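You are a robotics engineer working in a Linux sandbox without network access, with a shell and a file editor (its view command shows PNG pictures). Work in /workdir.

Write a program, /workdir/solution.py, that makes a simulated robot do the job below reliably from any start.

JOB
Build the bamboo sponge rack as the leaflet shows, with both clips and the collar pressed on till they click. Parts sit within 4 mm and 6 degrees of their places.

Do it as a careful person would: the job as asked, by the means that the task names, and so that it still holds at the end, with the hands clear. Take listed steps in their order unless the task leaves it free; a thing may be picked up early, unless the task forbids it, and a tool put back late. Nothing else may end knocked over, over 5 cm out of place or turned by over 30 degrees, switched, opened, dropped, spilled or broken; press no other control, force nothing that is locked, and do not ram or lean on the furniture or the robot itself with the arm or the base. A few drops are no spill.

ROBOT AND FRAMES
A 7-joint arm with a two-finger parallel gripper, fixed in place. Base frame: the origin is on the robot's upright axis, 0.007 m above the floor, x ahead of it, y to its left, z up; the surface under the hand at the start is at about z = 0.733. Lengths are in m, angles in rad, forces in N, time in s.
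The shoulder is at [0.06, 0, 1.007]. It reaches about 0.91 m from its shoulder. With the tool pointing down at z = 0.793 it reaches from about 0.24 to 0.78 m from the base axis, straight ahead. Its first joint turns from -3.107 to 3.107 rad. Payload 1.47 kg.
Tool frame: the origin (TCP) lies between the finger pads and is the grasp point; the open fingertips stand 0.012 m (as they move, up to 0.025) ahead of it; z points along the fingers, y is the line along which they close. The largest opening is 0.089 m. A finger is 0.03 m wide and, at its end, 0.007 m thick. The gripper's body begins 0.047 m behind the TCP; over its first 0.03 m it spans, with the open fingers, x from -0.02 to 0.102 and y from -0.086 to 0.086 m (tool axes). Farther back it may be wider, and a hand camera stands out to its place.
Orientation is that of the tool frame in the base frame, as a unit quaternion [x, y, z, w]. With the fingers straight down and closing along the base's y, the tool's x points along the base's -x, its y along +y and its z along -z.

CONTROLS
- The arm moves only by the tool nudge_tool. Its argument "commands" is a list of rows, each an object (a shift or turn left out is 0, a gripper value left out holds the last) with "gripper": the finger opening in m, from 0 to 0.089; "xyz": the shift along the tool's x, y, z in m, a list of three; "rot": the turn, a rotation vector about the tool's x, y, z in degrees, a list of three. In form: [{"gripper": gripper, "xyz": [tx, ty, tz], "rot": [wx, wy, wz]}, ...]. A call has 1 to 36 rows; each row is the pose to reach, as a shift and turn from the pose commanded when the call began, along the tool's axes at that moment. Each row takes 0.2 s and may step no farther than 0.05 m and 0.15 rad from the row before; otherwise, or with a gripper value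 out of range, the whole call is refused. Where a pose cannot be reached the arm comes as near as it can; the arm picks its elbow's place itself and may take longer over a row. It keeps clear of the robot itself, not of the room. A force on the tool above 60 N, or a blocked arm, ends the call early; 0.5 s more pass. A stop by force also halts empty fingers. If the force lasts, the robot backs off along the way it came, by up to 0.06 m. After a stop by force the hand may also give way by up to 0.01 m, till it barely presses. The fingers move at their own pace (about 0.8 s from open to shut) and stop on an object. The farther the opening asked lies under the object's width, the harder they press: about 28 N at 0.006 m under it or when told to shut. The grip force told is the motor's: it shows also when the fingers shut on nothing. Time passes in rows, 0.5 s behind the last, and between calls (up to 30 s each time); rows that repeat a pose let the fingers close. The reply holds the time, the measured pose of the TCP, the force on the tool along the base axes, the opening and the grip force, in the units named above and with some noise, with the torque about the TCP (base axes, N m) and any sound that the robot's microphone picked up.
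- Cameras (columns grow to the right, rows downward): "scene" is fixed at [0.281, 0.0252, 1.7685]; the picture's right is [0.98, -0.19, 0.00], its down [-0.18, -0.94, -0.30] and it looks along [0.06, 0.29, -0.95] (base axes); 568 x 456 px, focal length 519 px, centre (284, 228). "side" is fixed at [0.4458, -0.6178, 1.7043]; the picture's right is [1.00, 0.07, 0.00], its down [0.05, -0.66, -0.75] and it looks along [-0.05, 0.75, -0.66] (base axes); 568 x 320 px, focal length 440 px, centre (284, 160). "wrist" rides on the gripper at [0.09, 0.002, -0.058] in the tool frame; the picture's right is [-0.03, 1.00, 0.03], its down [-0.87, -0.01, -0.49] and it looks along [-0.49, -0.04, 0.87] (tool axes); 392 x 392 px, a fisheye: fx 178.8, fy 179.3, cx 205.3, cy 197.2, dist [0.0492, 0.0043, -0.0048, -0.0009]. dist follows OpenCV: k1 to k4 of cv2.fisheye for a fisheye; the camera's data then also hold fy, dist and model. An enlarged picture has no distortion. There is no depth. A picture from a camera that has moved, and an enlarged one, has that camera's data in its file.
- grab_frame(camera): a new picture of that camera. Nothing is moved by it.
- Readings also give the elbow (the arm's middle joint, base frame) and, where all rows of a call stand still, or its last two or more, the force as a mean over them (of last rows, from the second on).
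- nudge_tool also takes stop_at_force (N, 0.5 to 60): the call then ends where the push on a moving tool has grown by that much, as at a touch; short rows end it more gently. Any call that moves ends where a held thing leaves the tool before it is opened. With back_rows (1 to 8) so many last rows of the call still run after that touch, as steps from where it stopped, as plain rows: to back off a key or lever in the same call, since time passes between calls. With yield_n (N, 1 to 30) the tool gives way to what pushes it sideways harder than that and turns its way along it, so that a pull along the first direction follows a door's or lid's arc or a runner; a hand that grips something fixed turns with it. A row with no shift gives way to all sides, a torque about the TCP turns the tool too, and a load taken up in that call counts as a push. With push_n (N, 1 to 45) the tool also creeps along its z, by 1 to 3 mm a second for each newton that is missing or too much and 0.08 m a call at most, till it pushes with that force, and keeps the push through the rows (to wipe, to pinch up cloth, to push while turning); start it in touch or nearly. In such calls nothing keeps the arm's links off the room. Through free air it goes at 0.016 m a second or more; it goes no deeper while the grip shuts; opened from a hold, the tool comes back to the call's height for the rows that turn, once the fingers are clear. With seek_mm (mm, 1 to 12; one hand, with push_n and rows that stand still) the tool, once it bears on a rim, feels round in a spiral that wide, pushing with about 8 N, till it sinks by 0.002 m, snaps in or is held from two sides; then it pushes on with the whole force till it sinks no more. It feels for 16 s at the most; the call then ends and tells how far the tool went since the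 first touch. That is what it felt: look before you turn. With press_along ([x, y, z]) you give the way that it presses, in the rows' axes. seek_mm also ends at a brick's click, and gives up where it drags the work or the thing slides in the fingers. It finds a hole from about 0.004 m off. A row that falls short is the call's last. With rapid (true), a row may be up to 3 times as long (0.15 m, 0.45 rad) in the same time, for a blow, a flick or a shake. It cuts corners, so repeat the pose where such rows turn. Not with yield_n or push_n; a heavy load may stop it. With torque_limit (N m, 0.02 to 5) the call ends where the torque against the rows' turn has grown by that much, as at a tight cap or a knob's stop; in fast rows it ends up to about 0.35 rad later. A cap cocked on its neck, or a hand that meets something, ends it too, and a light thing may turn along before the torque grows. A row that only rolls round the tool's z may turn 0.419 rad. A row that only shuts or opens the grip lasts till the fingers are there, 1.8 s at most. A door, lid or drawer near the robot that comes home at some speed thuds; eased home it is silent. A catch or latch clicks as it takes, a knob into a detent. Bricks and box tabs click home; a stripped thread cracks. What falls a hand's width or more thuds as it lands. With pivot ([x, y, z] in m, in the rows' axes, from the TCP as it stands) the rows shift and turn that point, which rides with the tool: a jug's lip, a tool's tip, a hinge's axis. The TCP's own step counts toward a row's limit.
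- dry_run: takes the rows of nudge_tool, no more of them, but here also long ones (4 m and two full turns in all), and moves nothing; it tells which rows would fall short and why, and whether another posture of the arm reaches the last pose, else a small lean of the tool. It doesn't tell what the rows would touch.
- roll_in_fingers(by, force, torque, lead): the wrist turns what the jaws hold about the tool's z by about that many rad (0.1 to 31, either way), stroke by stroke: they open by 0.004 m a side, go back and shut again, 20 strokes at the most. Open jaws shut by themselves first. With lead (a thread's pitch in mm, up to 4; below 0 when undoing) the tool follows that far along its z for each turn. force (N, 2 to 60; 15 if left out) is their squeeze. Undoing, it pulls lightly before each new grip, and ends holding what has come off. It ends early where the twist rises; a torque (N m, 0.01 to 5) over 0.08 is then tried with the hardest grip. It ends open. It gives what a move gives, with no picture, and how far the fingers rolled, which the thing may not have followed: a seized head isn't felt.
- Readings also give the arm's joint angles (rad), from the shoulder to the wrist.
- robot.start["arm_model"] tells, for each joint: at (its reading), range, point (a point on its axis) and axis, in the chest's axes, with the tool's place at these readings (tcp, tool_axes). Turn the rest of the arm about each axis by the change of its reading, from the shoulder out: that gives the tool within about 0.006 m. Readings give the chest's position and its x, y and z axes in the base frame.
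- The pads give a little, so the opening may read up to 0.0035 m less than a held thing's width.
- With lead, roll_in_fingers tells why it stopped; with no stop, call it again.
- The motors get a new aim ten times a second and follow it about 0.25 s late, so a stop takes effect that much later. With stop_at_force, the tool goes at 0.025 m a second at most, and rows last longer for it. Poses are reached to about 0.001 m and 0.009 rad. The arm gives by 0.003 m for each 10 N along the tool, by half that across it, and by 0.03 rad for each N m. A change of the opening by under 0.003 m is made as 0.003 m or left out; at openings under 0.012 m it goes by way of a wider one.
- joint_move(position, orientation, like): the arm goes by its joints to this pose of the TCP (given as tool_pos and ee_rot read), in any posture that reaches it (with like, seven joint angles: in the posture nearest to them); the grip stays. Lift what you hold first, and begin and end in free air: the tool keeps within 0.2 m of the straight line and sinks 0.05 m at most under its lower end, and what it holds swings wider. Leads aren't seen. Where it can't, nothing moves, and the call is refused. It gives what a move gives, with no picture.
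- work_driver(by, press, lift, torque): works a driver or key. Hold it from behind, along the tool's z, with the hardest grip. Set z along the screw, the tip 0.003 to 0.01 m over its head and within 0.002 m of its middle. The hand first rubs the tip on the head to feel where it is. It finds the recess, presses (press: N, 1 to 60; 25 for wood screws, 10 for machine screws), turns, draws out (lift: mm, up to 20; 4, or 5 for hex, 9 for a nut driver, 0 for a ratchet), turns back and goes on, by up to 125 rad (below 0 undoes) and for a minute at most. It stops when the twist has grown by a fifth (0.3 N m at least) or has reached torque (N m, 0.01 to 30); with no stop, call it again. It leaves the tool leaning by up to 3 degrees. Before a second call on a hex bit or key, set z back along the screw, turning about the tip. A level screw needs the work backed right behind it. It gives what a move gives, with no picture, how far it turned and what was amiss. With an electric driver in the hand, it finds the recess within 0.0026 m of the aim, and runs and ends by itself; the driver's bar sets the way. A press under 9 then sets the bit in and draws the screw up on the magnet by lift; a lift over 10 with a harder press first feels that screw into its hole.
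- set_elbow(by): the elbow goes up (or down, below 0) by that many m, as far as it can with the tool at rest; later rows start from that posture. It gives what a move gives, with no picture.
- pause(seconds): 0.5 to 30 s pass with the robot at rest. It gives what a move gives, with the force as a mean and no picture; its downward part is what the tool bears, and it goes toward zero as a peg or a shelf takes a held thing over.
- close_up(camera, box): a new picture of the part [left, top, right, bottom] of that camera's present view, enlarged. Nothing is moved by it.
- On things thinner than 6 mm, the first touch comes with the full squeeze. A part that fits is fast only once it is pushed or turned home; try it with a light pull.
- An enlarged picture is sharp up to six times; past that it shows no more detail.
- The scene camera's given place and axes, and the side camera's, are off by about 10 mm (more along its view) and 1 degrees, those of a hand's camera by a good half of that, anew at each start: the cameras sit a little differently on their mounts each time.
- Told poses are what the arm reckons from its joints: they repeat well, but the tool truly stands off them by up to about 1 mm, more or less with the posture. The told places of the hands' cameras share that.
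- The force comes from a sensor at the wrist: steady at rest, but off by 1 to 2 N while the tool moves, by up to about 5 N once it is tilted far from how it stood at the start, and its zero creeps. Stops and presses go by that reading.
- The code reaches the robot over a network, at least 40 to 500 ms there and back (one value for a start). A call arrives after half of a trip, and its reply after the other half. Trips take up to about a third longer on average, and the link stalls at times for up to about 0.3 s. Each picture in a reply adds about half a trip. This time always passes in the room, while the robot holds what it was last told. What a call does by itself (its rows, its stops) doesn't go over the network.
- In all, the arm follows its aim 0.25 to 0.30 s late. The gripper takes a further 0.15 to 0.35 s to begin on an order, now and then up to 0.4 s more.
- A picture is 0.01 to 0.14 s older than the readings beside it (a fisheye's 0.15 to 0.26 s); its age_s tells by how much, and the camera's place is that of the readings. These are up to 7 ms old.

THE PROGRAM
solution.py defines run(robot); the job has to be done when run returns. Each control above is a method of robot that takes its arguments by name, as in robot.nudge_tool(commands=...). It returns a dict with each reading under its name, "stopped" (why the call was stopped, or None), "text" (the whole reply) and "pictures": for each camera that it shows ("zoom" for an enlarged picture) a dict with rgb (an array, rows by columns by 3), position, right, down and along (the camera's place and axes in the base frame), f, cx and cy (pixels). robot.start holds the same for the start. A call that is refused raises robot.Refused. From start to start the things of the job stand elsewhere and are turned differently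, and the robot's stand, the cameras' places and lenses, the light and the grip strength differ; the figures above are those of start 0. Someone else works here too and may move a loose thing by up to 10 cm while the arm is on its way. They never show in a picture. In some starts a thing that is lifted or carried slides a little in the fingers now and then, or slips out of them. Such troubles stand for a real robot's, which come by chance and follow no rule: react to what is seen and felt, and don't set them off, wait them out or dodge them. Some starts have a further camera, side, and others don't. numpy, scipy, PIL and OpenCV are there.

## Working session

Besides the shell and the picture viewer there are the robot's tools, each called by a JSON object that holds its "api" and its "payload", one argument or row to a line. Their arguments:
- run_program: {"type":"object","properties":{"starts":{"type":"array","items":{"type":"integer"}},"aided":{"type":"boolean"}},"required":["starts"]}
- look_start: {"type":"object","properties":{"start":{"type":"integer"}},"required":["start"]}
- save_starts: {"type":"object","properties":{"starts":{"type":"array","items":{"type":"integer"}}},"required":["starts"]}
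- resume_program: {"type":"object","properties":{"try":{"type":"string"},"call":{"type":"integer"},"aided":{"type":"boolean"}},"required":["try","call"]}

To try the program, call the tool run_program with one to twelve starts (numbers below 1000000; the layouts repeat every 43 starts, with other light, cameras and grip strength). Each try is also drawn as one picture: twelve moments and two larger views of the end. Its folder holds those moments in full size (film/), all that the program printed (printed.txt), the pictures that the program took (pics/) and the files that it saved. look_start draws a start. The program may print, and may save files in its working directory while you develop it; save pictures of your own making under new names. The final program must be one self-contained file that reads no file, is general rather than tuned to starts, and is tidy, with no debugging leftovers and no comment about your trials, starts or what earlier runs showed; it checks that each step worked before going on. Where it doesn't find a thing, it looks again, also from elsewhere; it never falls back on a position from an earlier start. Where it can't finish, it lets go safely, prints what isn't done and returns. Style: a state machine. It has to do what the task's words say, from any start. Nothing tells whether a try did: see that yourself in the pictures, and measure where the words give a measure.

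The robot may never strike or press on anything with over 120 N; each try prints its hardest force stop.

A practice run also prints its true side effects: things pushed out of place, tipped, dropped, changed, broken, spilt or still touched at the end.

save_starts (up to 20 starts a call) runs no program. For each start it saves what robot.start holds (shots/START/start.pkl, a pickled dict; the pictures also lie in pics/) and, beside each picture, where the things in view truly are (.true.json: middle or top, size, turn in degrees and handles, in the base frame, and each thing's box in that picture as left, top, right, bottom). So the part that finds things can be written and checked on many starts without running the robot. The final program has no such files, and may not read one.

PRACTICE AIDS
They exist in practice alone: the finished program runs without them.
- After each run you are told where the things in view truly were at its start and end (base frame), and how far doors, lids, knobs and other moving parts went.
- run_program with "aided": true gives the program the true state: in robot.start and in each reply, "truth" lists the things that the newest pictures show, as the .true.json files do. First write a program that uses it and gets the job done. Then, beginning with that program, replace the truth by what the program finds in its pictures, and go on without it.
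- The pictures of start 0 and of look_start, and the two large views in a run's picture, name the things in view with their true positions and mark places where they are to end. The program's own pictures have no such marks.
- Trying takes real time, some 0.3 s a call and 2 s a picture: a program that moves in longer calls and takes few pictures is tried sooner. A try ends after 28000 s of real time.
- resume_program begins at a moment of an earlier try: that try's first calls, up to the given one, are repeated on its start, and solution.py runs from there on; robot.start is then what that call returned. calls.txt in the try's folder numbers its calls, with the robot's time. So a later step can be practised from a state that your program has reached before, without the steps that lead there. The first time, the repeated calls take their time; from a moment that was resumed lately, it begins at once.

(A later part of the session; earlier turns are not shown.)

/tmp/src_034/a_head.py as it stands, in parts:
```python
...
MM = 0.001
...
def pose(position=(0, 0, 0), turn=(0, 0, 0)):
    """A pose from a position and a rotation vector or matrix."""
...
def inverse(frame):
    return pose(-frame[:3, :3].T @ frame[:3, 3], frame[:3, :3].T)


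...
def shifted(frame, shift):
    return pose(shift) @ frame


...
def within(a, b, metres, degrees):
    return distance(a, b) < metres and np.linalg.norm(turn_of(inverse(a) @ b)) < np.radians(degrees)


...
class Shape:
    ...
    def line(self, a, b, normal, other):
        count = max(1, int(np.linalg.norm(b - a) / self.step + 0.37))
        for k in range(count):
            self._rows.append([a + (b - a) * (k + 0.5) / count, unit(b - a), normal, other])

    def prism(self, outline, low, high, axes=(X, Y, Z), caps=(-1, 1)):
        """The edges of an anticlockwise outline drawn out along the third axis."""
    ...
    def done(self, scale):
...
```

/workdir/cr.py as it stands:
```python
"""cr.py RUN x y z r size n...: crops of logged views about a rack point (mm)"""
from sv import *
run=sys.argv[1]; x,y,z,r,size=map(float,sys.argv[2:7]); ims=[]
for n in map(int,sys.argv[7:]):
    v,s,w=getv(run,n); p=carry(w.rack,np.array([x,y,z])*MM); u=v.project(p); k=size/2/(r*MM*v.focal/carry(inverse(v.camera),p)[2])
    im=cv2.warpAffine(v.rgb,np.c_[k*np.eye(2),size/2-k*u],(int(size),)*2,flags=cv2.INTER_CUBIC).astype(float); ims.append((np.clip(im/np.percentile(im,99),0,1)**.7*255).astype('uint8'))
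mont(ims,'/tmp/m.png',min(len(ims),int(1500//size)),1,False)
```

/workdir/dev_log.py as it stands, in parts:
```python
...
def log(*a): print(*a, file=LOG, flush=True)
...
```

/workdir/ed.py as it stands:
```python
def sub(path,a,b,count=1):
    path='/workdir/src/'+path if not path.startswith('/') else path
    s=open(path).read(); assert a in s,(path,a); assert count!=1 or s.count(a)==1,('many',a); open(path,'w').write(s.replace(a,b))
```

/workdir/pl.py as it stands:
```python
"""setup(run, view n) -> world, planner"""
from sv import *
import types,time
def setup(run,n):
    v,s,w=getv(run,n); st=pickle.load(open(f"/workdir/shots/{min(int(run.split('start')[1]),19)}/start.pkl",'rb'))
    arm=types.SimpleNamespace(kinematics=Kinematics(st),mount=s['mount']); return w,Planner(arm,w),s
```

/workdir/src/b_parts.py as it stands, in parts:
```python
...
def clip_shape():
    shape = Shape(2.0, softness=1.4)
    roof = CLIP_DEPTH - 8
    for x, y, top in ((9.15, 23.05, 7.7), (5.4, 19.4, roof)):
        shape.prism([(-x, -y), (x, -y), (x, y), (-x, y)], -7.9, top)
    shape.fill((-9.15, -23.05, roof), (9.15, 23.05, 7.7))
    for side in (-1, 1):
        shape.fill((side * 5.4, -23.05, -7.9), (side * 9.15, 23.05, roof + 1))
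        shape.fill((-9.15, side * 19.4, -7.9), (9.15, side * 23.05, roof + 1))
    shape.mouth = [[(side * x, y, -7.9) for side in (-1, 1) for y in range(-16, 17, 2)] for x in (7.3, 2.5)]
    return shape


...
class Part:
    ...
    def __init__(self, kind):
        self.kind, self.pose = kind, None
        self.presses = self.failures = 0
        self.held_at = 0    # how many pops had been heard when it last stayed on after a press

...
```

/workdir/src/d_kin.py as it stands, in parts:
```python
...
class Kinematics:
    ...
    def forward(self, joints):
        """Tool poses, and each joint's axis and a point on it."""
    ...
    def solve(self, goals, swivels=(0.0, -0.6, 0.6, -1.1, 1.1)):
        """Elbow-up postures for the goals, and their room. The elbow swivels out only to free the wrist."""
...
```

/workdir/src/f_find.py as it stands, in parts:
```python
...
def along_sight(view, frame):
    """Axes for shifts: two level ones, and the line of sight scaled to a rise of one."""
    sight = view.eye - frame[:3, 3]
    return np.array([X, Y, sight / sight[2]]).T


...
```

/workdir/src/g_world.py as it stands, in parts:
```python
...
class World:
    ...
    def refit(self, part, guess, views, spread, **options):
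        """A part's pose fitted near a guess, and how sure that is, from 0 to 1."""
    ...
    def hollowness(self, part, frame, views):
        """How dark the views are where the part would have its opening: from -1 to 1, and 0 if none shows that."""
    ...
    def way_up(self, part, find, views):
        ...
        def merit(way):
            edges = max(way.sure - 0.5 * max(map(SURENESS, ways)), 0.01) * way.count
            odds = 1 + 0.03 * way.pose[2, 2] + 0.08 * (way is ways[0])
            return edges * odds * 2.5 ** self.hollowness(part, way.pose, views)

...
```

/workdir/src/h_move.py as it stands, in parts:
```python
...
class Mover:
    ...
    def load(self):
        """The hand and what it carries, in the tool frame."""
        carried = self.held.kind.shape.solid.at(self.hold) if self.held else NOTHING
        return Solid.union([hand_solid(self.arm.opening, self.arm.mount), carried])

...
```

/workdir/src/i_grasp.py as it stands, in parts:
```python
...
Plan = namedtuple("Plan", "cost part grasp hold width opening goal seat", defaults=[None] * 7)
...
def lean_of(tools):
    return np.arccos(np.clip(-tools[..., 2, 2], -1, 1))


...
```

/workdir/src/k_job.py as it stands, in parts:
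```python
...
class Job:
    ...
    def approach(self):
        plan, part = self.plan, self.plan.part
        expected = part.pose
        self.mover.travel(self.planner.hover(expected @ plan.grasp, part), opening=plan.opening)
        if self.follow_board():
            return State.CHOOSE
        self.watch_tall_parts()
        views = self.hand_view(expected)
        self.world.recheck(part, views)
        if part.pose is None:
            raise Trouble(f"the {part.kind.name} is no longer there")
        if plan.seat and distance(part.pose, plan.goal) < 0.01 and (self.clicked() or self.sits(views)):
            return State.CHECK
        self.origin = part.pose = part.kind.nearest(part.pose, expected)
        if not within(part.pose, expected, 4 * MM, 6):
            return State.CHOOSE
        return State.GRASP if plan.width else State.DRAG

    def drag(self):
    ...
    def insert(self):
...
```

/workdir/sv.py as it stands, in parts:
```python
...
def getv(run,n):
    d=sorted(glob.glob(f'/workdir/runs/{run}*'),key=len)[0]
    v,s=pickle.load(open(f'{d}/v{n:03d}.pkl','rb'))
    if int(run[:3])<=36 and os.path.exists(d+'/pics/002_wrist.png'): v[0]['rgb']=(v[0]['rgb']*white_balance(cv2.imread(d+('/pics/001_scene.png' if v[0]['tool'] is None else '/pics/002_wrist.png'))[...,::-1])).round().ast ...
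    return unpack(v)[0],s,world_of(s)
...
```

```bash
cd /workdir && grep -E -B1 "recheck rail clip" runs/040_start23/log.txt | grep view | head -5; grep "follow rail clip" runs/040_start23/log.txt | head -8; V=$(grep -E -B1 "recheck rail clip" runs/040_start23/log.txt | grep view | head -3 | awk '{print $2}'); set -- $V; python3 cr.py 040_start23 272 -164 -3 35 300 11 14 $1; cp /tmp/m.png /tmp/m1.png; python3 cr.py 040_start23 346 -78 9 35 300 $(($2-4)) $2 $3; python3 -c "
import cv2,numpy as np
cv2.imwrite('/tmp/m.png',np.vstack([cv2.imread('/tmp/m1.png'),cv2.imread('/tmp/m.png')]))"; sed -n 1,179p src/c_fit.py
```

```text
   view 18 wrist (392, 392)
   view 86 wrist (392, 392)
   view 90 wrist (392, 392)
   view 127 wrist (392, 392)
   view 131 wrist (392, 392)
   follow rail clip sure 0.71 n 240 at [ 181.8 -116.     7.8] up [-0.  0.  1.] real 61
   follow rail clip sure 0.73 n 169 at [ 272.  -164.2   -2.7] up [ 1. -0.  0.] real 61
# ----------------------------------------------------------------------------------- edge fitting

def camera_pose(picture):
    axes = np.array([picture["right"], picture["down"], picture["along"]]).T
    return pose(picture["position"], Rotation.from_matrix(axes).as_matrix())


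def white_balance(rgb):
    """The gains that take a camera's colour cast away, by the brightest things in its view: table and paper."""
    colours = cv2.blur(rgb, (5, 5)).reshape(-1, 3)
    colours = colours[colours.max(1) <= max(250, np.median(colours.max(1)))]
    white = np.median(colours[colours.min(1) >= np.percentile(colours.min(1), 70)], 0) + 1
    return np.maximum(white.min() / white, 0.75)


class View:
    """An undistorted picture, its camera and its colour gradients."""

    def __init__(self, picture, camera, blind=NOTHING, tool=None):
        self.camera, self.blind, self.tool = camera, blind, tool
        self.rgb = np.ascontiguousarray(picture["rgb"])
        self.focal = float(picture["f"])
        self.centre = np.array([picture["cx"], picture["cy"]]) - 0.5
        tones = np.log(self.rgb + np.float32(0.25 * self.rgb.mean() + 1), dtype=np.float32)
        tones = cv2.GaussianBlur(tones, (0, 0), 0.8)
        self.slopes = [cv2.Sobel(tones, -1, 1 - k, k, scale=1 / 8) for k in (0, 1)]
        self.faint = 0.003 + 1.5 * float(np.median(np.linalg.norm(self.slopes[0][::3, ::3], axis=2)))
        self._tints = {}

    @property
    def eye(self):
        return self.camera[:3, 3]

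    def behind(self, solid):
        """The same view, with what the solid hides left out."""
        view = copy.copy(self)
        view.blind = Solid.union([self.blind, solid])
        return view

    def pixels(self, in_camera):
        return in_camera[..., :2] / np.maximum(in_camera[..., 2:], 1e-4) * self.focal + self.centre

    def project(self, points):
        return self.pixels(carry(inverse(self.camera), points))

    def holds(self, pixels, margin=3):
        return ((pixels > margin) & (pixels < np.array(self.rgb.shape[1::-1]) - 1 - margin)).all(-1)

    def tones(self, points):
        """The logarithm of the brightness at which some points show."""
        colours = cv2.remap(self.rgb, np.float32(self.project(points))[None], None, cv2.INTER_LINEAR)[0]
        return np.log(colours.sum(1) + 10.0)

    def warmth(self):
        """How much redder than blue each pixel is, as a logarithm."""
        red, _, blue = cv2.split(np.log(cv2.blur(self.rgb, (3, 3)).astype(np.float32) + 4))
        return red - blue

    def tinted(self, tint):
        """How well each pixel's colour suits the tint, from 0 to 1."""
        if tint not in self._tints:
            red, green, blue = cv2.split(np.log(cv2.blur(self.rgb, (3, 3)).astype(np.float32) + 4))
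            warmth, tealness = red - blue, np.minimum(green, blue + 0.1) - red
            plain = 0.45 - np.maximum(warmth, 2 * tealness)
            margin = {"teal": tealness - 0.2, "wood": warmth - 0.3, "white": plain, "metal": plain + 0.1,
                      "dark": np.minimum(plain, np.percentile(green, 85) - green - 0.15)}[tint]
            self._tints[tint] = np.clip(0.5 + margin / 0.2, 0, 1).astype(np.float32)
        return self._tints[tint]

    def edges_near(self, pixels, normals, reach, count):
        """Offsets along the normals, and strengths from 0 to 1, of the clearest edges about each pixel."""
        steps = np.arange(-reach - 1, reach + 2)
        normals = normals.astype(np.float32)[:, None]
        along = normals[..., ::-1] * np.float32([-1, 1])
        line = (pixels[:, None] + steps[:, None] * normals).astype(np.float32)
        du, dv = [sum(cv2.remap(slope, line + k * along, None, cv2.INTER_LINEAR) for k in (-1.5, 0, 1.5)) / 3
                  for slope in self.slopes]
        rise = np.linalg.norm(du * normals[..., :1] + dv * normals[..., 1:], axis=2)
        skew = np.linalg.norm(du * along[..., :1] + dv * along[..., 1:], axis=2)[:, 1:-1]
        before, here, after = rise[:, :-2], rise[:, 1:-1], rise[:, 2:]
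        clear = np.where((here > before) & (here >= after), np.maximum(here - 1.5 * skew - 0.5 * self.faint, 0), 0)
        offsets = steps[1:-1] + 0.5 * (after - before) / np.maximum(2 * here - before - after, 1e-6)
        best = np.argsort(-clear, axis=1)[:, :count]
        clear = np.take_along_axis(clear, best, 1)
        offsets = np.where(clear > 0, np.take_along_axis(offsets, best, 1), 0)
        return offsets.astype(np.float32), (clear / (clear + self.faint)).astype(np.float32)


Sight = namedtuple("Sight", "view shape in_camera screen")
Sight.__doc__ = "A shape in a view: in_camera(values) gives its pose there, and screen is what may hide it."
Fit = namedtuple("Fit", "values support count")


def rarity(directions):
    """Weights, averaging one, that let the few edges across a long thing count beside the many along it."""
    double = np.exp(2j * np.arctan2(directions[:, 1], directions[:, 0]))
    weights = np.exp(8 * (double[:, None] * double.conj()).real).sum(1) ** -0.6
    return weights / weights.mean()


def edge_samples(sight, values, spread):
    """The visible edge points' pixels, normals, pixels per metre and normal shifts per spread of each value.

    The last value swells the shape: rounded edges and blur make things look a little thicker or thinner.
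    """
    view, frame = sight.view, sight.in_camera(values[:-1])
    points, tangents, outwards = sight.shape.edges_from(inverse(frame)[:3, 3])
    points = points + values[-1] * outwards
    local = carry(frame, points)
    shown = view.holds(view.pixels(local)) & (local[:, 2] > 0.015)
    shown[shown] = ~Solid.union([sight.screen, view.blind]).hides(carry(view.camera, local[shown]), view.eye)
    points, local = points[shown], local[shown]
    pixels = view.pixels(local)
    normals = unit(view.pixels(carry(frame, points + 1e-4 * tangents[shown])) - pixels)[:, ::-1] * [1, -1]
    moved = [view.pixels(carry(sight.in_camera((values + step)[:-1]), points + step[-1] * outwards[shown]))
             for step in 0.001 * np.diag(spread)]
    return pixels, normals, view.focal / local[:, 2], 1000 * ((np.array(moved) - pixels) * normals).sum(2).T


def settle(starts, prior, shifts, offsets, strengths, widths, weight):
    """Lets each start slide onto the nearest edges while their pull narrows; gives the ends and their hits."""
    shifts = shifts.astype(np.float32)
    for width in widths:
        width = width.astype(np.float32)
        misses = offsets - (starts.astype(np.float32) @ shifts.T)[..., None]
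        pulls = strengths * np.exp(-0.5 * np.minimum((misses / width[:, None]) ** 2, 50))
        shares = pulls / (pulls.sum(2, keepdims=True) + 0.15) * (weight / width ** 2)[:, None]
        firmness = (shifts.T * shares.sum(2)[:, None]).astype(float) @ shifts + np.eye(len(prior))
        drive = (shares * misses).sum(2) @ shifts + prior - starts
        starts = starts + np.linalg.solve(firmness, drive[..., None])[..., 0]
    return starts, pulls.max(2)


def fit_edges(sights, spread, tries=24):
    """The values, about zero within their spread, at which the shapes' edges lie on those of the pictures."""
    spread = np.append(spread, 0.1 * MM)
    values = np.zeros(len(spread))
    for share in ((1.0, 0.2, 0.0) if tries else (0.0, 0.0)):
        found = []
        for sight in sights:
            pixels, normals, zoom, shifts = edge_samples(sight, values, spread)
            if len(pixels) < 4:
                continue
            some = slice(None, None, 1 + len(pixels) // 200 if share else 1)
            doubt = share * np.linalg.norm(shifts[some], axis=1)
            reach = int(np.clip(2.2 * np.percentile(doubt, 90) + 1.2 * MM * np.median(zoom), 4, 70))
            edges = sight.view.edges_near(pixels[some], normals[some], reach, 6 if share else 3)
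            found.append((shifts[some], *edges, zoom[some], doubt, rarity(normals[some])))
        if sum(len(rows[0]) for rows in found) < 12:
            return Fit(values[:-1], 0.0, 0)
        shifts, offsets, strengths, zoom, doubt, weights = map(np.concatenate, zip(*found))
        narrow = np.maximum(0.7, 0.25 * MM * zoom) * sights[0].shape.softness
        wide = np.maximum(2 * narrow, 0.4 * doubt)
        widths = [wide * (narrow / wide) ** min(1, k / 7) for k in range(10)]
        starts = share * np.random.default_rng(0).normal(size=(max(1, int(tries * share ** 0.5)), len(spread)))
        starts[0] = 0
        prior = -values / spread
        ends, hits = settle(starts, prior, shifts, offsets, strengths, widths, 0.5 * weights)
        hits = hits * weights
        best = np.argmax(hits.mean(1) - 0.002 * ((ends - prior) ** 2).sum(1))
        values = values + ends[best] * spread
    return Fit(values[:-1], float(hits[best].mean()), len(weights))


def fit_pose(shape, guess, views, spread, screen=NOTHING, shifts=np.eye(3), turns=None, pivot=None, tries=24):
    """Fits a pose. The spread is that of three shifts and three turns, by default about the shape's own axes."""
    turns = guess[:3, :3] if turns is None else turns

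    def moved(values):
        return shifted(turned(guess, turns @ values[3:], pivot), shifts @ values[:3])

    def seen_from(view):
        front = inverse(view.camera)
        return lambda values: front @ moved(values)

    fit = fit_edges([Sight(view, shape, seen_from(view), screen) for view in views], spread, tries)
    return moved(fit.values), fit

/workdir/cr.py:6: RuntimeWarning: invalid value encountered in divide
  im=cv2.warpAffine(v.rgb,np.c_[k*np.eye(2),size/2-k*u],(int(size),)*2,flags=cv2.INTER_CUBIC).astype(float); ims.append((np.clip(im/np.percentile(im,99),0,1)**.7*255).astype('uint8'))
/workdir/cr.py:6: RuntimeWarning: invalid value encountered in cast
  im=cv2.warpAffine(v.rgb,np.c_[k*np.eye(2),size/2-k*u],(int(size),)*2,flags=cv2.INTER_CUBIC).astype(float); ims.append((np.clip(im/np.percentile(im,99),0,1)**.7*255).astype('uint8'))
```

View /tmp/m.png

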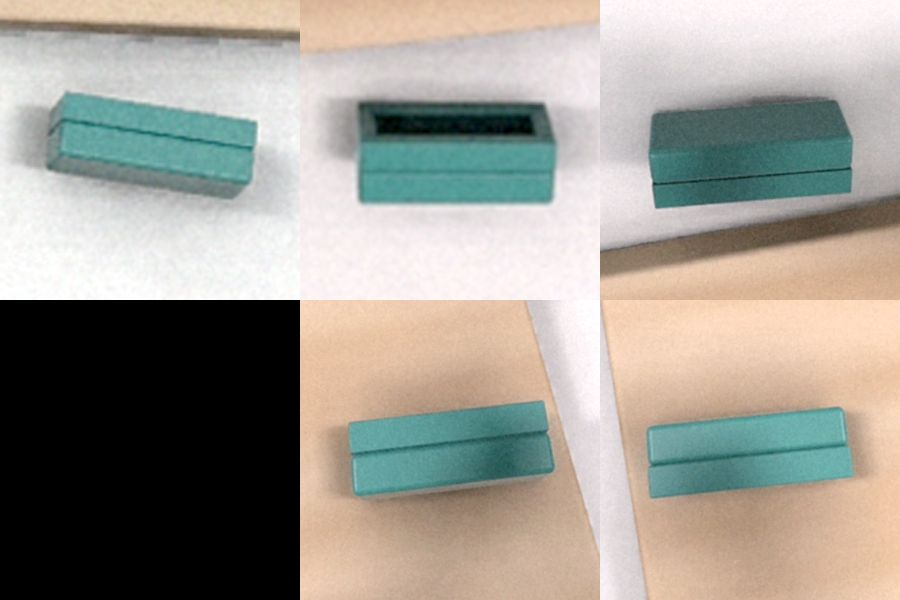

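```bash
cd /workdir && sed -n '/^class Shape/,/def lathe/p' src/a_head.py src/b_parts.py | head -60; grep -n CLIP_DEPTH src/b_parts.py | head -2; cat > /tmp/t14.py <<'EOF'
import sys; sys.path.insert(0,'/workdir')
from sv import *
import off, re
np.set_printoptions(precision=2,suppress=True,linewidth=190)
def seam(scale,z):
    s=clip_shape(); x,y=9.15,23.05
    for a,b,n in (((-x,-y),(x,-y),-Y),((x,-y),(x,y),X),((x,y),(-x,y),Y),((-x,y),(-x,-y),-X)): s.line((*a,z),(*b,z),n,n)
    return s.done(scale)
for run in sys.argv[1:]:
  for d in sorted(glob.glob(f'runs/{run}*')):
    L=open(d+'/log.txt').read().split('\n'); views=[]; state=''
    for i,l in enumerate(L):
        if l.startswith('=='): views=[]; state=l.split()[1]
        if l.startswith('   view'): views.append(int(l.split()[1]))
        if 'recheck rail clip' in l and state=='APPROACH' and 'GONE' not in l:
            v,s,w=getv(d[5:],views[-1]); part=w.parts[s['plan'][1]]; out=[]
            for sh in (part.kind.shape,seam(w.scale,-1)):
                part.kind.shape=sh
                f=w.refit(part,part.pose,[v],[1.2*MM]*3+[.015]*3,shifts=along_sight(v,part.pose))
                ways=[w.refit(part,f.pose@pose(turn=t),[v],[MM]*3+[.02]*3) for t in (0*X,*part.kind.twins)]
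                S=np.array([x.sure for x in ways]); m=np.maximum(S-.5*S.max(),.01)*[x.count for x in ways]
                out+=[S,(m/m[0])[1:].round(1)]
            print(d[5:],views[-1],'T%d'%np.degrees(np.arccos(min(1,part.pose[2,2]))),*out,[round(w.hollowness(part,x.pose,[v])) for x in ways])
EOF
python3 /tmp/t14.py 040_start23 040_start66 038_start1
```

```text
class Shape:
    """A thing's edges and volume. It is drawn in millimetres; `done` scales it to metres."""

    def __init__(self, step=3.0, softness=1.0):
        self.step, self.softness = step, softness       # the spacing of its edge points; how vague its edges look
        self._rows, self._frames, self._halves, self._walls = [], [], [], []
        self.mouth = np.zeros((2, 0, 3))        # points on the rim of an opening, and points just inside it

    def line(self, a, b, normal, other):
        count = max(1, int(np.linalg.norm(b - a) / self.step + 0.37))
        for k in range(count):
            self._rows.append([a + (b - a) * (k + 0.5) / count, unit(b - a), normal, other])

    def prism(self, outline, low, high, axes=(X, Y, Z), caps=(-1, 1)):
        """The edges of an anticlockwise outline drawn out along the third axis."""
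        u, v, w = axes
        corners = [a * u + b * v for a, b in outline]
        sides = [unit(b - a) for a, b in zip(corners, corners[1:] + corners[:1])]
        normals = [(side @ v) * u - (side @ u) * v for side in sides]
        for k, (a, b) in enumerate(zip(corners, corners[1:] + corners[:1])):
            for cap in caps:
                level = (high if cap > 0 else low) * w
                self.line(a + level, b + level, normals[k], cap * w)
            if normals[k] @ normals[k - 1] < 0.85:
                self.line(a + low * w, a + high * w, normals[k], normals[k - 1])

    def fill(self, a, b, frame=np.eye(4)):
        self._frames.append(frame @ pose(np.add(a, b) / 2))
        self._halves.append(np.abs(np.subtract(b, a)) / 2)

    def block(self, a, b):
        self.prism([(a[0], a[1]), (b[0], a[1]), (b[0], b[1]), (a[0], b[1])], a[2], b[2])
        self.fill(a, b)

    def lathe(self, profile, frame=np.eye(4)):
11:CLIP_DEPTH = 8.0
102:    roof = CLIP_DEPTH - 8Traceback (most recent call last):
  File "/tmp/t14.py", line 17, in <module>
    for sh in (part.kind.shape,seam(w.scale,-1)):
                               ~~~~^^^^^^^^^^^^
  File "/tmp/t14.py", line 7, in seam
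    for a,b,n in (((-x,-y),(x,-y),-Y),((x,-y),(x,y),X),((x,y),(-x,y),Y),((-x,y),(-x,-y),-X)): s.line((*a,z),(*b,z),n,n)
                                                                                              ~~~~~~^^^^^^^^^^^^^^^^^^^
  File "/workdir/src/a_head.py", line 166, in line
    count = max(1, int(np.linalg.norm(b - a) / self.step + 0.37))
                                      ~~^~~
TypeError: unsupported operand type(s) for -: 'tuple' and 'tuple'
```

```bash
cd /workdir && sed -i 's/s.line((\*a,z),(\*b,z),n,n)/s.line(np.r_[a,z],np.r_[b,z],n,n)/; s/seam(w.scale,-1)/seam(w.scale,-.8)/' /tmp/t14.py; python3 /tmp/t14.py 040_start23 040_start66 038_start1
```

```text
040_start23 18 T89 [0.82 0.61 0.62 0.52] [0.5 0.7 0.4] [0.82 0.53 0.57 0.49] [0.3 0.5 0.3] [0, 0, -1, -1]
040_start23 86 T89 [0.82 0.58 0.76 0.45] [0.4 1.2 0.1] [0.74 0.51 0.68 0.49] [0.4 1.1 0.5] [0, 0, 0, -1]
040_start23 90 T90 [0.86 0.53 0.86 0.43] [0.2 0.8 0. ] [0.7  0.47 0.77 0.42] [0.2 1.  0.1] [0, 0, 0, -1]
040_start23 127 T89 [0.81 0.45 0.78 0.55] [0.2 1.3 0.4] [0.72 0.48 0.67 0.47] [0.5 1.1 0.3] [0, -1, 0, 0]
040_start23 131 T90 [0.86 0.41 0.85 0.54] [0.  0.8 0.2] [0.7  0.41 0.77 0.51] [0.1 1.  0.3] [0, -1, 0, 0]
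040_start23 168 T90 [0.81 0.61 0.72 0.45] [0.5 1.1 0.2] [0.72 0.52 0.66 0.48] [0.4 1.1 0.5] [0, 0, 0, -1]
040_start23 172 T90 [0.86 0.38 0.85 0.5 ] [0.  0.8 0.1] [0.7  0.38 0.77 0.47] [0.  1.  0.2] [0, -1, 0, 0]
040_start23 209 T90 [0.74 0.5  0.54 0.45] [0.3 0.7 0.3] [0.74 0.46 0.54 0.41] [0.3 0.6 0.1] [0, 0, -1, -1]
040_start23 214 T104 [0.58 0.38 0.48 0.26] [0.2 0.4 0. ] [0.56 0.41 0.49 0.31] [0.3 0.5 0.1] [0, 0, 0, -1]
040_start23 235 T0 [0.85 0.7  0.62 0.57] [0.6 0.7 0.5] [0.8  0.62 0.63 0.52] [0.5 0.8 0.4] [0, 0, -1, -1]
040_start66 122 T89 [0.9  0.56 0.9  0.4 ] [0.2 0.8 0. ] [0.85 0.56 0.72 0.4 ] [0.2 0.6 0. ] [0, 0, 0, -1]
040_start66 134 T0 [0.88 0.74 0.64 0.54] [0.7 0.7 0.3] [0.84 0.65 0.65 0.5 ] [0.6 0.8 0.3] [0, 0, -1, -1]
038_start103 76 T0 [0.86 0.72 0.63 0.58] [0.7 0.7 0.5] [0.83 0.64 0.61 0.54] [0.5 0.7 0.4] [0, 0, -1, -1]
038_start103 91 T0 [0.86 0.45 0.58 0.52] [0.1 0.5 0.2] [0.81 0.4  0.57 0.41] [0.  0.6 0. ] [0, 0, -1, 0]
038_start130 18 T0 [0.87 0.57 0.6  0.57] [0.3 0.6 0.3] [0.84 0.48 0.6  0.48] [0.2 0.6 0.2] [0, 0, -1, 0]
038_start130 85 T0 [0.85 0.57 0.65 0.74] [0.5 0.8 0.8] [0.81 0.53 0.64 0.65] [0.4 0.8 0.6] [0, -1, -1, 0]
038_start130 98 T0 [0.85 0.7  0.63 0.58] [0.6 0.7 0.5] [0.81 0.62 0.61 0.53] [0.5 0.7 0.4] [0, 0, -1, -1]
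038_start133 76 T0 [0.79 0.7  0.59 0.56] [0.8 0.8 0.6] [0.78 0.62 0.62 0.51] [0.6 0.8 0.4] [0, 0, -1, -1]
038_start133 103 T0 [0.87 0.58 0.59 0.59] [0.3 0.6 0.3] [0.84 0.4  0.59 0.41] [0.  0.6 0. ] [0, 0, -1, 0]
038_start139 18 T0 [0.83 0.62 0.57 0.64] [0.5 0.6 0.7] [0.81 0.49 0.56 0.53] [0.3 0.6 0.5] [0, 0, -1, 0]
038_start139 81 T0 [0.85 0.75 0.63 0.54] [0.8 0.7 0.4] [0.81 0.66 0.62 0.49] [0.6 0.8 0.3] [0, 0, -1, -1]
038_start139 101 T0 [0.83 0.47 0.59 0.64] [0.2 0.6 0.5] [0.8  0.43 0.57 0.55] [0.1 0.6 0.4] [0, -1, -1, 0]
038_start141 76 T0 [0.9  0.81 0.66 0.64] [0.8 0.7 0.6] [0.84 0.71 0.67 0.59] [0.7 0.8 0.6] [0, 0, -1, -1]
038_start141 103 T0 [0.93 0.55 0.66 0.79] [0.3 0.6 0.7] [0.87 0.5  0.66 0.7 ] [0.2 0.7 0.6] [0, -1, -1, 0]
038_start146 84 T0 [0.83 0.73 0.64 0.58] [0.8 0.8 0.6] [0.8  0.65 0.61 0.53] [0.6 0.7 0.5] [0, 0, -1, -1]
038_start146 104 T0 [0.84 0.51 0.57 0.51] [0.2 0.5 0.2] [0.78 0.41 0.54 0.41] [0.1 0.6 0.1] [0, 0, -1, 0]
```

```bash
cd /workdir && cat > /tmp/e1.py <<'EOF'
from ed import sub
sub('b_parts.py','''        shape.prism([(-x, -y), (x, -y), (x, y), (-x, y)], -7.9, top)
''','''        shape.prism([(-x, -y), (x, -y), (x, y), (-x, y)], -7.9, top)
    for face in (X, Y, -X, -Y):
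        seam = [(face + end * np.cross(Z, face)) * (9.15, 23.05, 0) - 0.8 * Z for end in (-1, 1)]
        shape.line(*seam, face, face)
''')
EOF
PYTHONPATH=. python3 /tmp/e1.py; cat > /tmp/t15.py <<'EOF'
import sys; sys.path.insert(0,'/workdir')
from sv import *
import collections
np.set_printoptions(precision=2,suppress=True,linewidth=190)
R=collections.defaultdict(list)
for run in sys.argv[1:]:
  for d in sorted(glob.glob(f'runs/{run}*')):
    L=open(d+'/log.txt').read().split('\n'); views=[]; state=''; first=True; jobs=[]
    for i,l in enumerate(L):
        if l.startswith('=='):
            if state=='SURVEY' and first: first=False; jobs+=[(views[:4],k,views[-1]+1) for k in (2,3,4,5,6)]
            views=[]; state=l.split()[1]
        if l.startswith('   view'): views.append(int(l.split()[1]))
        if 'recheck' in l and state=='APPROACH' and 'GONE' not in l and L[i+1].startswith('== GRASP'): jobs.append((views[-1:],None,views[-1]))
    for vs,k,n in jobs:
        _,s,w=getv(d[5:],n); kk=s['plan'][1] if k is None else k; part=w.parts[kk]
        if kk not in (2,3,4,5,6) or part.pose is None: continue
        V=[getv(d[5:],i)[0] for i in vs]
        ways=[w.refit(part,part.pose@pose(turn=t),V,[MM]*3+[.02]*3) for t in (0*X,*part.kind.twins)]
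        S=np.array([x.sure for x in ways]); C=np.array([x.count for x in ways]); H=np.array([w.hollowness(part,x.pose,V) for x in ways])
        m=[np.maximum(S-.5*S.max(),.01)*C**e*2.5**H for e in (0,.5,1)]; r=[(x[1:]/x[0]).max() for x in m]
        R[part.kind.name,k is None].append(r)
        if max(r)>.95: print(d[5:],vs,part.kind.name,'T%d'%np.degrees(np.arccos(min(1,part.pose[2,2]))),S,C,H,np.array(r))
for k,r in R.items(): print(k,len(r),np.median(r,0),np.max(r,0))
EOF
python3 /tmp/t15.py 040 038 037
```

```text
040_start23 [10, 11, 12, 13] rail clip T89 [0. 0. 0. 0.] [0 0 0 0] [0. 0. 0. 0.] [ 1. nan nan]
040_start23 [90] rail clip T90 [0.7  0.49 0.77 0.42] [104  64  85 112] [ 0.  0.  0. -1.] [1.23 1.11 1.  ]
040_start23 [131] rail clip T90 [0.7  0.42 0.77 0.51] [104 112  85  64] [ 0. -1.  0.  0.] [1.23 1.11 1.01]
040_start23 [172] rail clip T90 [0.7  0.38 0.77 0.47] [104 112  85  64] [ 0. -1.  0.  0.] [1.22 1.1  1.  ]
040_start66 [10, 11, 12, 13] rail clip T90 [0.74 0.76 0.74 0.56] [228 230 305 325] [ 0.  0.  0. -1.] [1.04 1.14 1.31]
037_start58 [10, 11, 12, 13] rail clip T0 [0.6  0.53 0.48 0.5 ] [453 568 600 429] [ 0.  0. -1.  0.] [0.79 0.88 0.99]
037_start58 [105] rail clip T0 [0.76 0.67 0.61 0.59] [63 81 98 96] [ 0.  0. -1.  0.] [0.78 0.88 1.  ]
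037_start97 [10, 11, 12, 13] rail clip T0 [0.54 0.53 0.43 0.49] [456 538 600 438] [ 0.  0. -1.  0.] [0.96 1.04 1.13]
('brush holder', False) 26 [0.33 0.29 0.25] [0.43 0.39 0.35]
('scourer holder', False) 26 [0.33 0.27 0.23] [0.38 0.32 0.27]
('brush collar', False) 26 [0.12 0.14 0.15] [0.29 0.32 0.36]
('rail clip', False) 52 [0.53  nan  nan] [1.04  nan  nan]
('rail clip', True) 60 [0.58 0.58 0.57] [1.23 1.11 1.01]
('scourer holder', True) 25 [0.41 0.34 0.29] [0.47 0.39 0.33]
('brush holder', True) 24 [0.41 0.36 0.31] [0.6  0.53 0.46]
('brush collar', True) 25 [0.02 0.03 0.03] [0.03 0.03 0.03]/tmp/t15.py:21: RuntimeWarning: invalid value encountered in divide
  m=[np.maximum(S-.5*S.max(),.01)*C**e*2.5**H for e in (0,.5,1)]; r=[(x[1:]/x[0]).max() for x in m]
```

```bash
cd /workdir && cat > /tmp/e1.py <<'EOF'
from ed import sub
sub('g_world.py','''0.01) * way.count
''','''0.01)
''')
sub('b_parts.py','''        self.presses = self.failures = 0
''','''        self.presses = self.failures = self.surprises = 0
''')
sub('k_job.py','''        if not within(part.pose, expected, 4 * MM, 6):
''','''        if not within(part.pose, expected, 4 * MM, 6):
            part.surprises += 1
            part.failures += part.surprises > 2
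''')
EOF
PYTHONPATH=. python3 /tmp/e1.py; cat src/h_move.py; grep -E "PLAN|TROUBLE|STOP the" runs/040_start66/log.txt | head -24 | cut -c1-170; grep -B5 TROUBLE runs/040_start66/log.txt | tail -6 | cut -c1-400
```

```text
# ----------------------------------------------------------------------------------------- routes

HEADROOM = 0.18     # above the board; the rack does not stand as high
SAFE_GAP = 0.022


class Mover:
    """Takes the arm, and what it carries, from place to place clear of all that is known."""

    def __init__(self, arm, world):
        self.arm, self.world = arm, world
        self.held, self.hold = None, None       # the part in the fingers, and its pose in the tool frame

    def load(self):
        """The hand and what it carries, in the tool frame."""
        carried = self.held.kind.shape.solid.at(self.hold) if self.held else NOTHING
        return Solid.union([hand_solid(self.arm.opening, self.arm.mount), carried])

    def _gaps(self, start, end, load, obstacles):
        """The gaps to the obstacles along a swing, and the tool's level distances from the swing's two ends."""
        postures = np.linspace(start, end, 12 + int(12 * np.abs(end - start).max()))
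        tools, _, points = self.arm.kinematics.forward(postures)
        gaps = [Solid.union([load.at(tool), limb_solid(links)]).gap(obstacles) for tool, links in zip(tools, points)]
        return np.array(gaps), np.linalg.norm(tools[:, :2, 3] - tools[[0, -1], None, :2, 3], axis=2)

    def _raised(self, tool, joints, load, level, obstacles):
        """Stops over a pose from which the load clears a level: straight over it, else leaning in or drawn in."""
        rise = max(0.0, level - load.at(tool).corners()[:, 2].min())
        inward = unit((self.arm.kinematics.shoulder - tool[:3, 3]) * (1, 1, 0))
        stops = np.array([turned(shifted(tool, rise * Z + way * inward), lean * np.cross(Z, inward))
                          for way in (0, 0.03, -0.03, 0.07, 0.12, 0.18) for lean in (0, 0.15, 0.3)])
        for stop, posture, room in zip(stops, *self.arm.kinematics.follow(stops, joints)):
            if room > 0.01:
                gaps, ways = self._gaps(joints, posture, load, obstacles)
                if (gaps > np.minimum(min(gaps[0] - 2 * MM, 3 * MM) + 0.15 * ways[0], SAFE_GAP)).all():
                    yield stop, posture

    def _tipping(self, goal):
        """Tells whether a long part is tipped on its way to the goal; its end then sweeps far and less surely."""
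        return bool(self.held) and self.held.kind.shape.radius > 0.07 and self.arm.aim[2, :3] @ goal[2, :3] < 0.96

    def _route(self, goal, joints, arriving):
        """Two stops on the way to the goal: over everything with an empty hand, as low as is clear with a part."""
        arm, world, leaving = self.arm, self.world, self.load()
        obstacles, swung = world.solid(but=[self.held]), Solid.union([leaving, arriving])
        if self._tipping(goal):
            carried = self.held.kind.shape.solid.at(self.hold)
            swung = Solid.union([swung, Solid(carried.frames, carried.halves + 0.03)])
        low = (0.035, 0.055, 0.08, 0.12, 0.16) if self.held and len(world.known()) == len(world.parts) else ()
        for height in (*low, HEADROOM, HEADROOM + 0.05, HEADROOM + 0.11):
            stops = [itertools.islice(self._raised(*end, world.level + height, obstacles), 1 if height in low else 3)
                     for end in ((arm.aim, arm.joints, leaving), (goal, joints, arriving))]
            for first, second in itertools.product(*stops):
                gaps, ways = self._gaps(first[1], second[1], swung, obstacles)
                if (gaps > np.minimum(0.01 + 0.15 * ways.min(0), SAFE_GAP)).all():
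                    return first, second
        raise Trouble("there is no clear way for the arm")

    def travel(self, goal, joints=None, opening=None):
        """Goes to the goal; an empty hand can take a new opening on the way."""
        arm = self.arm
        if joints is None:
            (joints,), (room,) = arm.kinematics.solve(goal[None])
            if room < 0.01:
                raise Trouble("that is out of the arm's reach")
        first, second = self._route(goal, joints, self.load() if opening is None else hand_solid(opening, arm.mount))
        pieces = int(np.abs(second[1] - first[1]).max() / 0.5) if self._tipping(goal) else 0
        arm.swing(*first)
        if opening is not None:
            arm.grip(opening)
        for posture in np.linspace(first[1], second[1], pieces + 2)[1:-1]:
            arm.swing(arm.kinematics.forward(posture[None])[0][0], posture)
        arm.swing(*second)
        straight_down = np.allclose(second[0][:2], goal[:2]) and distance(second[0], goal) > 0.03
        if straight_down and not arm.glide(goal, 0.01, touch=8):
            raise Trouble("the hand met something on its way down")
        arm.swing(goal, joints)

    def view(self, point, span, yaws, leans=(25, 15, 35, 5, 45)):
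        """Aims the wrist camera at a point from `span` away, at the first yaw and lean (degrees) in reach."""
        arm, world = self.arm, self.world
        goals = []
        for yaw, lean in itertools.product(yaws, leans):
            tool = pose(turn=world.rack[:3, :3] @ pointing_down(*np.radians([yaw, lean])))
            sight = (tool @ arm.mount)[:3, 2]
            tool = shifted(tool, point - carry(tool @ arm.mount, span * Z))
            short = world.level + HEADROOM - self.load().at(tool).corners()[:, 2].min()
            goals.append(shifted(tool, max(0.0, short) * sight / sight[2]))
        for goal, joints, room in zip(goals, *arm.kinematics.solve(np.array(goals), swivels=(0.0,))):
            if room > 2 * JOINT_ROOM and arm.body(joints).gap(world.clutter()) > SAFE_GAP:
                with contextlib.suppress(Trouble):
                    self.travel(goal, joints)
                    return True
        return False

    def stand_aside(self):
        """Takes the arm out of the scene camera's sight of the board."""
        arm, middle = self.arm, self.world.rack[:3, 3]
        shoulder = arm.kinematics.shoulder
        ahead = np.arctan2(*(middle - shoulder)[1::-1])
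        area = carry(pose(middle, ahead * Z), list(itertools.product(np.linspace(-0.22, 0.22, 8),
                                                                     np.linspace(-0.52, 0.52, 18), [0])))
        goals = np.array([pose(carry(pose(shoulder, bearing * Z), (out, 0, 0.02)), pointing_down(bearing + side))
                          for bearing in ahead + np.radians([-75, -60, -45, 45, 60, 75])
                          for out in (0.3, 0.4) for side in (-QUARTER, QUARTER)])
        postures, room = arm.kinematics.solve(goals, swivels=(0.0,))
        hidden = np.array([arm.body(joints).hides(area, np.array(arm.frames["scene"]["position"])).mean()
                           for joints in postures])
        costs = 10 * hidden + 0.1 * np.abs(postures - arm.joints).max(1) + 0.3 * postures[:, 0] ** 2
        for best in np.argsort(costs + 100 * (room < 2 * JOINT_ROOM))[:8]:
            with contextlib.suppress(Trouble):
                return self.travel(goals[best], postures[best])


   PLAN end panel seat 0 cost 3.7 from [211.4  62.1  67.5] to [-123.2    0.    81. ] w 37 open 53 lean [0.1 0.1] tcp [-0.  56.8 27.6]
      t 130.8 at [-103.3   60.9  175. ] F [-0.2  1.  -0.4] w 26.8 STOP the held thing left the tool ['stopped: the held thing left the tool; the commanded pose is now the
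   TROUBLE
   PLAN end panel seat None cost 8.1 from [-19.5  -7.   28.4] to [318.3 -77.2  67.5] w 37 open 53 lean [30.  51.6] tcp [-19.3  56.8   9. ]
   PLAN end panel seat 0 cost 0.5 from [236.5  58.   67.5] to [-123.2    0.    81. ] w 10 open 26 lean [0.2 0.2] tcp [ 0.  56.8 61.1]
      t 276.6 at [237.   -0.7 184.2] F [ 0.4  0.6 -0.1] w 0.0 STOP the held thing left the tool ['stopped: the held thing left the tool; the commanded pose is now the mea
   TROUBLE
   PLAN end panel seat 0 cost 1.1 from [236.7  42.1  67.8] to [-123.2    0.    81. ] w 10 open 26 lean [0.1 0.1] tcp [ 0.  56.8 61.1]
   PLAN end panel seat 1 cost 2.5 from [317.8 -75.3  68.6] to [40.8  0.  81. ] w 10 open 26 lean [0.1 0.1] tcp [-0.  56.8 61.1]
   PLAN slat seat 2 cost 0.3 from [-228.6    9.4   11. ] to [-41.2  17.4  56.9] w 9 open 25 lean [0.1 0. ] tcp [-0.  -0.  24.6]
   PLAN slat seat 3 cost 1.2 from [-309.5    9.2   11.4] to [-41.2  -9.6  56.9] w 9 open 25 lean [0.1 0.1] tcp [ 0.   0.  24.6]
   PLAN slat seat 4 cost 2.5 from [-113.9  135.6   10.7] to [-41.2 -36.7  56.9] w 9 open 25 lean [0.1 0.1] tcp [-38.5   0.   24.6]
   PLAN slat seat 5 cost 1.5 from [-420.7    3.3    6.7] to [-41.2 -63.7  56.9] w 9 open 25 lean [6.3 3.5] tcp [ 1.1  0.  24.6]
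   PLAN slat seat 5 cost 1.5 from [-422.1    6.8    5.3] to [-41.2 -63.7  56.9] w 9 open 25 lean [0.  3.5] tcp [ 1.1  0.  24.6]
   PLAN cloth rail seat 6 cost 0.2 from [-350.6    9.4    8.9] to [-41.2  56.8 133.1] w 12 open 28 lean [0. 0.] tcp [ 0.   0.  17.9]
   PLAN rail clip seat 8 cost 8.1 from [ 273.8 -158.2   -2.6] to [ 40.8  56.8 148.6] w 45 open 61 lean [60. 30.] tcp [17.5 -0.  15.8]
   TROUBLE
   PLAN rail clip seat 8 cost 8.9 from [ 273.4 -158.3   -2.5] to [ 40.8  56.8 148.6] w 45 open 61 lean [60. 30.] tcp [17.4  0.  15.9]
   TROUBLE
   PLAN rail clip seat 8 cost 9.2 from [ 273.5 -158.3   -2.5] to [ 40.8  56.8 148.6] w 45 open 61 lean [60. 30.] tcp [17.4  0.  15.9]
   TROUBLE
   PLAN rail clip seat 8 cost 8.9 from [ 273.4 -158.3   -2.4] to [ 40.8  56.8 148.6] w 45 open 61 lean [60. 30.] tcp [21.1  0.  15.9]
   TROUBLE
   PLAN rail clip seat 8 cost 12.2 from [ 273.4 -158.3   -2.5] to [ 40.8  56.8 148.6] w 45 open 61 lean [45. 45.] tcp [23.6  0.  13. ]
   PLAN rail clip seat 8 cost 8.9 from [ 273.4 -158.3   -2.4] to [ 40.8  56.8 148.6] w 45 open 61 lean [60. 30.] tcp [21.1  0.  15.9]
== APPROACH real 912 sim 849.7
      t 857.0 at [263.7 -36.6 264.8] F [ 0.3  1.  -0.1] w 60.4  
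      t 859.0 at [ 259.8 -110.9  231.3] F [ 0.8  1.2 -0.3] w 60.4  
      t 860.7 at [ 262.1 -141.9  218.3] F [ 1.   1.5 -0.1] w 60.4  
   TROUBLE
```

```bash
cd /workdir && awk '/PLAN rail clip/{n++} n>=1&&n<=6' runs/040_start66/log.txt | grep -E -A9 "== APPROACH" | grep -E "APPROACH|  t |TROUBLE|recheck rail" | cut -c1-100 | head -44; cat src/d_kin.py
```

```text
== APPROACH real 808 sim 732.8
      t 737.6 at [-41.1  59.  207.4] F [0.  0.4 0. ] w 60.4  
      t 739.8 at [125.  -31.6 216. ] F [ 0.8  1.4 -0.6] w 60.4  
      t 741.8 at [201.5 -90.3 216.9] F [ 0.9  1.5 -0.3] w 60.4  
   TROUBLE
      t 744.8 at [200.6 -89.8 246.7] F [ 1.1  1.4 -0.4] w 60.4  
      t 747.0 at [ 307.7 -322.   276.1] F [0.1 0.5 0.2] w 60.4  
      t 748.4 at [ 307.4 -322.4  275.5] F [0.1 0.5 0.3] w 60.4  
== APPROACH real 840 sim 770.4
      t 778.0 at [263.5 -36.2 264.6] F [0.5 1.  0. ] w 60.4  
      t 779.9 at [ 259.6 -110.8  231. ] F [1.1 1.1 0.1] w 60.4  
      t 781.6 at [ 262.3 -142.2  217.6] F [1.1 1.2 0. ] w 60.4  
   TROUBLE
      t 784.6 at [ 265.  -141.6  247.5] F [0.8 1.4 0. ] w 60.4  
      t 786.9 at [ 307.4 -322.5  275.7] F [ 0.1  0.6 -0.1] w 60.4  
      t 788.2 at [ 307.4 -322.3  275.6] F [0.3 0.7 0. ] w 60.4  
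== APPROACH real 874 sim 810.5
      t 817.5 at [263.  -36.8 264.5] F [0.7 1.  0.1] w 60.4  
      t 819.7 at [ 259.7 -110.8  230.9] F [0.9 1.4 0. ] w 60.4  
      t 821.3 at [ 262.7 -141.8  217.9] F [1.  1.6 0.3] w 60.4  
   TROUBLE
      t 824.3 at [ 264.8 -141.7  247.8] F [ 1.   1.4 -0.2] w 60.4  
      t 826.6 at [ 307.3 -322.2  276.5] F [0.  0.6 0.2] w 60.4  
      t 827.9 at [ 307.4 -322.2  275.8] F [0.4 0.5 0.1] w 60.4  
== APPROACH real 912 sim 849.7
      t 857.0 at [263.7 -36.6 264.8] F [ 0.3  1.  -0.1] w 60.4  
      t 859.0 at [ 259.8 -110.9  231.3] F [ 0.8  1.2 -0.3] w 60.4  
      t 860.7 at [ 262.1 -141.9  218.3] F [ 1.   1.5 -0.1] w 60.4  
   TROUBLE
      t 863.6 at [ 264.2 -142.3  248. ] F [ 0.9  1.3 -0.4] w 60.4  
      t 865.9 at [ 307.3 -322.2  275.5] F [ 0.4  0.6 -0.1] w 60.4  
      t 867.2 at [ 307.4 -322.2  275.5] F [0.2 0.5 0. ] w 60.4  
== APPROACH real 945 sim 888.8
      t 895.8 at [263.5 -37.  264.5] F [ 0.7  1.  -0.1] w 60.4  
      t 897.6 at [ 270.9 -171.   206.1] F [0.5 1.2 0.4] w 60.4  
      t 904.1 at [ 271.1 -170.9   76.2] F [0.7 1.  0.1] w 60.4  
== APPROACH real 1019 sim 958.4
      t 963.6 at [ 53.8 -74.8 206.7] F [ 0.3  1.2 -0.3] w 61.6  
      t 966.0 at [ 182.5 -116.6  200.4] F [-0.1  0.7 -0.1] w 61.6  
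      t 972.0 at [ 182.  -117.2   81.1] F [ 0.2  0.7 -0.1] w 61.6  
== APPROACH real 1086 sim 1020.4
      t 1025.9 at [ 53.8 -75.1 207.6] F [ 0.5  1.  -0.1] w 63.6  
      t 1029.6 at [359.8  16.  199.8] F [ 0.   0.8 -0.2] w 63.6  
      t 1035.1 at [359.3  15.7  93.1] F [ 0.1  0.5 -0.1] w 63.6  
# ------------------------------------------------------------------------------------- kinematics

JOINT_ROOM = 0.06


class Kinematics:
    """Forward and inverse kinematics, for many postures at once."""

    def __init__(self, start):
        model = start["arm_model"]
        self.home = np.array(model["at"])
        self.limits = np.array(model["range"])
        self.axes = unit(np.array(model["axis"]))
        self.points = np.array(model["point"]) + start["chest position"]
        self.shoulder = self.points[0]
        axes = Rotation.from_matrix(np.array(model["tool_axes"]).T).as_matrix()
        self.tool = pose(np.add(model["tcp"], start["chest position"]), axes)
        self.skews = np.array([np.cross(np.eye(3), axis) for axis in self.axes])

    def forward(self, joints):
        """Tool poses, and each joint's axis and a point on it."""
        frames = np.tile(np.eye(4), (len(joints), 1, 1))
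        step = frames.copy()
        axes, points = [], []
        for angles, axis, point, skew in zip(joints.T[..., None, None] - self.home[:, None, None, None],
                                             self.axes, self.points, self.skews):
            axes.append(frames[:, :3, :3] @ axis)
            points.append(frames[:, :3, :3] @ point + frames[:, :3, 3])
            step[:, :3, :3] = np.eye(3) + np.sin(angles) * skew + (1 - np.cos(angles)) * (skew @ skew)
            step[:, :3, 3] = point - step[:, :3, :3] @ point
            frames = frames @ step
        return frames @ self.tool, np.stack(axes, 1), np.stack(points, 1)

    def follow(self, goals, joints, rounds=14):
        """The postures near the given ones that reach the goals, and their room to any limit (-1: no reach)."""
        joints = np.array(np.broadcast_to(joints, (len(goals), 7)))
        for _ in range(rounds):
            tools, axes, points = self.forward(joints)
            miss = np.c_[goals[:, :3, 3] - tools[:, :3, 3],
                         0.3 * turn_of(goals[:, :3, :3] @ tools[:, :3, :3].transpose(0, 2, 1))]
            rates = np.concatenate([np.cross(axes, tools[:, None, :3, 3] - points), 0.3 * axes], 2)
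            rates[:, 2] = 0
            damped = rates.transpose(0, 2, 1) @ rates + 1e-4 * np.eye(6)
            step = (rates @ np.linalg.solve(damped, miss[..., None]))[..., 0]
            joints += step / np.maximum(1, np.abs(step).max(1, keepdims=True) / 0.5)
            joints[:, 3] = np.maximum(joints[:, 3], 0.4)
        room = np.minimum(joints - self.limits[:, 0], self.limits[:, 1] - joints).min(1)
        room = np.minimum(room, joints[:, 3] - 0.4)
        return joints, np.where(np.linalg.norm(miss, axis=1) < MM, room, -1)

    def solve(self, goals, swivels=(0.0, -0.6, 0.6, -1.1, 1.1)):
        """Elbow-up postures for the goals, and their room. The elbow swivels out only to free the wrist."""
        wrist = goals[:, :3, 3] - 0.25 * goals[:, :3, 2] - self.shoulder
        joints = np.tile([0, 0.4, swivels[0], 1.6, 0, 1.1, 0], (len(goals), 1))
        joints[:, 0] = np.arctan2(wrist[:, 1], wrist[:, 0]) - 0.7 * swivels[0]
        rest = self.forward(joints)[0][:, :3, :3].transpose(0, 2, 1) @ goals[:, :3, :3]
        joints[:, 6] = np.arctan2(rest[:, 1, 0] - rest[:, 0, 1], rest[:, 0, 0] + rest[:, 1, 1])
        joints = self.follow(goals, joints)[0]
        joints[:, ::2] = (joints[:, ::2] + np.pi) % (2 * np.pi) - np.pi
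        joints, room = self.follow(goals, joints, 3)
        cramped = np.flatnonzero((room > -1) & (room < 2 * JOINT_ROOM))
        if len(cramped) and swivels[1:]:
            others, more = self.solve(goals[cramped], swivels[1:])
            better = more > room[cramped]
            joints[cramped[better]], room[cramped[better]] = others[better], more[better]
        return joints, room
```

```bash
cd /workdir && cat > /tmp/t16.py <<'EOF'
import sys; sys.path.insert(0,'/workdir')
from pl import *
np.set_printoptions(precision=2,suppress=True,linewidth=170)
w,P,s=setup('040_start66',110); K=P.arm.kinematics; print(K.limits.T)
pl=Plan(*s['plan']); part=w.parts[pl.part]; print(part.kind.name, np.degrees(lean_of(part.pose@pl.grasp)))
T=part.pose@pl.grasp
for z in (0,.055,.1,.15,.2,.21):
    G=shifted(T,z*Z); j,r=K.solve(G[None]); pts=K.forward(j)[2][0]
    print(z,(inverse(w.rack)@G)[:3,3]*1e3,j[0],r,pts[5]-K.shoulder,pts[6]-K.shoulder)
print(pts-K.shoulder)
import collections
m=[]
for f in glob.glob('runs/03[6-8]*/state*')+glob.glob('runs/040*/state*'):
    j=pickle.load(open(f,'rb'))[1]['joints']; p=K.forward(j[None])[2][0]; m.append([j[3],np.linalg.norm((p[5]-K.shoulder)[:2]),np.linalg.norm(p[5]-K.shoulder),j[5],j[1]])
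print(np.min(m,0),np.max(m,0))
EOF
python3 /tmp/t16.py
```

```text
[[-3.05 -2.02 -3.05 -0.05 -3.05 -1.66 -3.05]
 [ 3.05  2.06  3.05  3.16  3.05  3.11  3.05]]
rail clip 60.00000133588007
0 [ 270.64 -173.9    14.94] [ 0.04  0.39 -1.1   2.88  2.09  1.3  -2.87] [0.18] [ 0.09 -0.19 -0.05] [ 0.14 -0.21 -0.17]
0.055 [ 270.64 -173.9    69.94] [-1.11 -0.12  0.    2.93  1.89  0.91 -2.78] [0.23] [ 0.09 -0.18 -0.  ] [ 0.14 -0.21 -0.11]
0.1 [ 270.64 -173.9   114.94] [-1.09 -0.36  0.    2.97  1.76  0.85 -2.53] [0.19] [ 0.09 -0.17  0.04] [ 0.14 -0.21 -0.07]
0.15 [ 270.64 -173.9   164.94] [-1.07 -0.59  0.    2.99  1.57  0.82 -2.24] [0.17] [ 0.08 -0.15  0.07] [ 0.14 -0.21 -0.02]
0.2 [ 270.64 -173.9   214.94] [-1.08 -0.77  0.    2.97  1.39  0.85 -1.97] [0.19] [ 0.07 -0.14  0.11] [ 0.14 -0.21  0.03]
0.21 [ 270.64 -173.9   224.94] [-1.09 -0.8   0.    2.96  1.35  0.86 -1.93] [0.2] [ 0.07 -0.14  0.12] [ 0.14 -0.21  0.04]
[[ 0.    0.    0.  ]
 [-0.   -0.    0.  ]
 [-0.1   0.19  0.2 ]
 [-0.08  0.15  0.24]
 [ 0.07 -0.14  0.12]
 [ 0.07 -0.14  0.12]
 [ 0.14 -0.21  0.04]]
[ 0.36  0.17  0.22  0.35 -0.78] [2.87 0.64 0.65 2.43 1.13]
```

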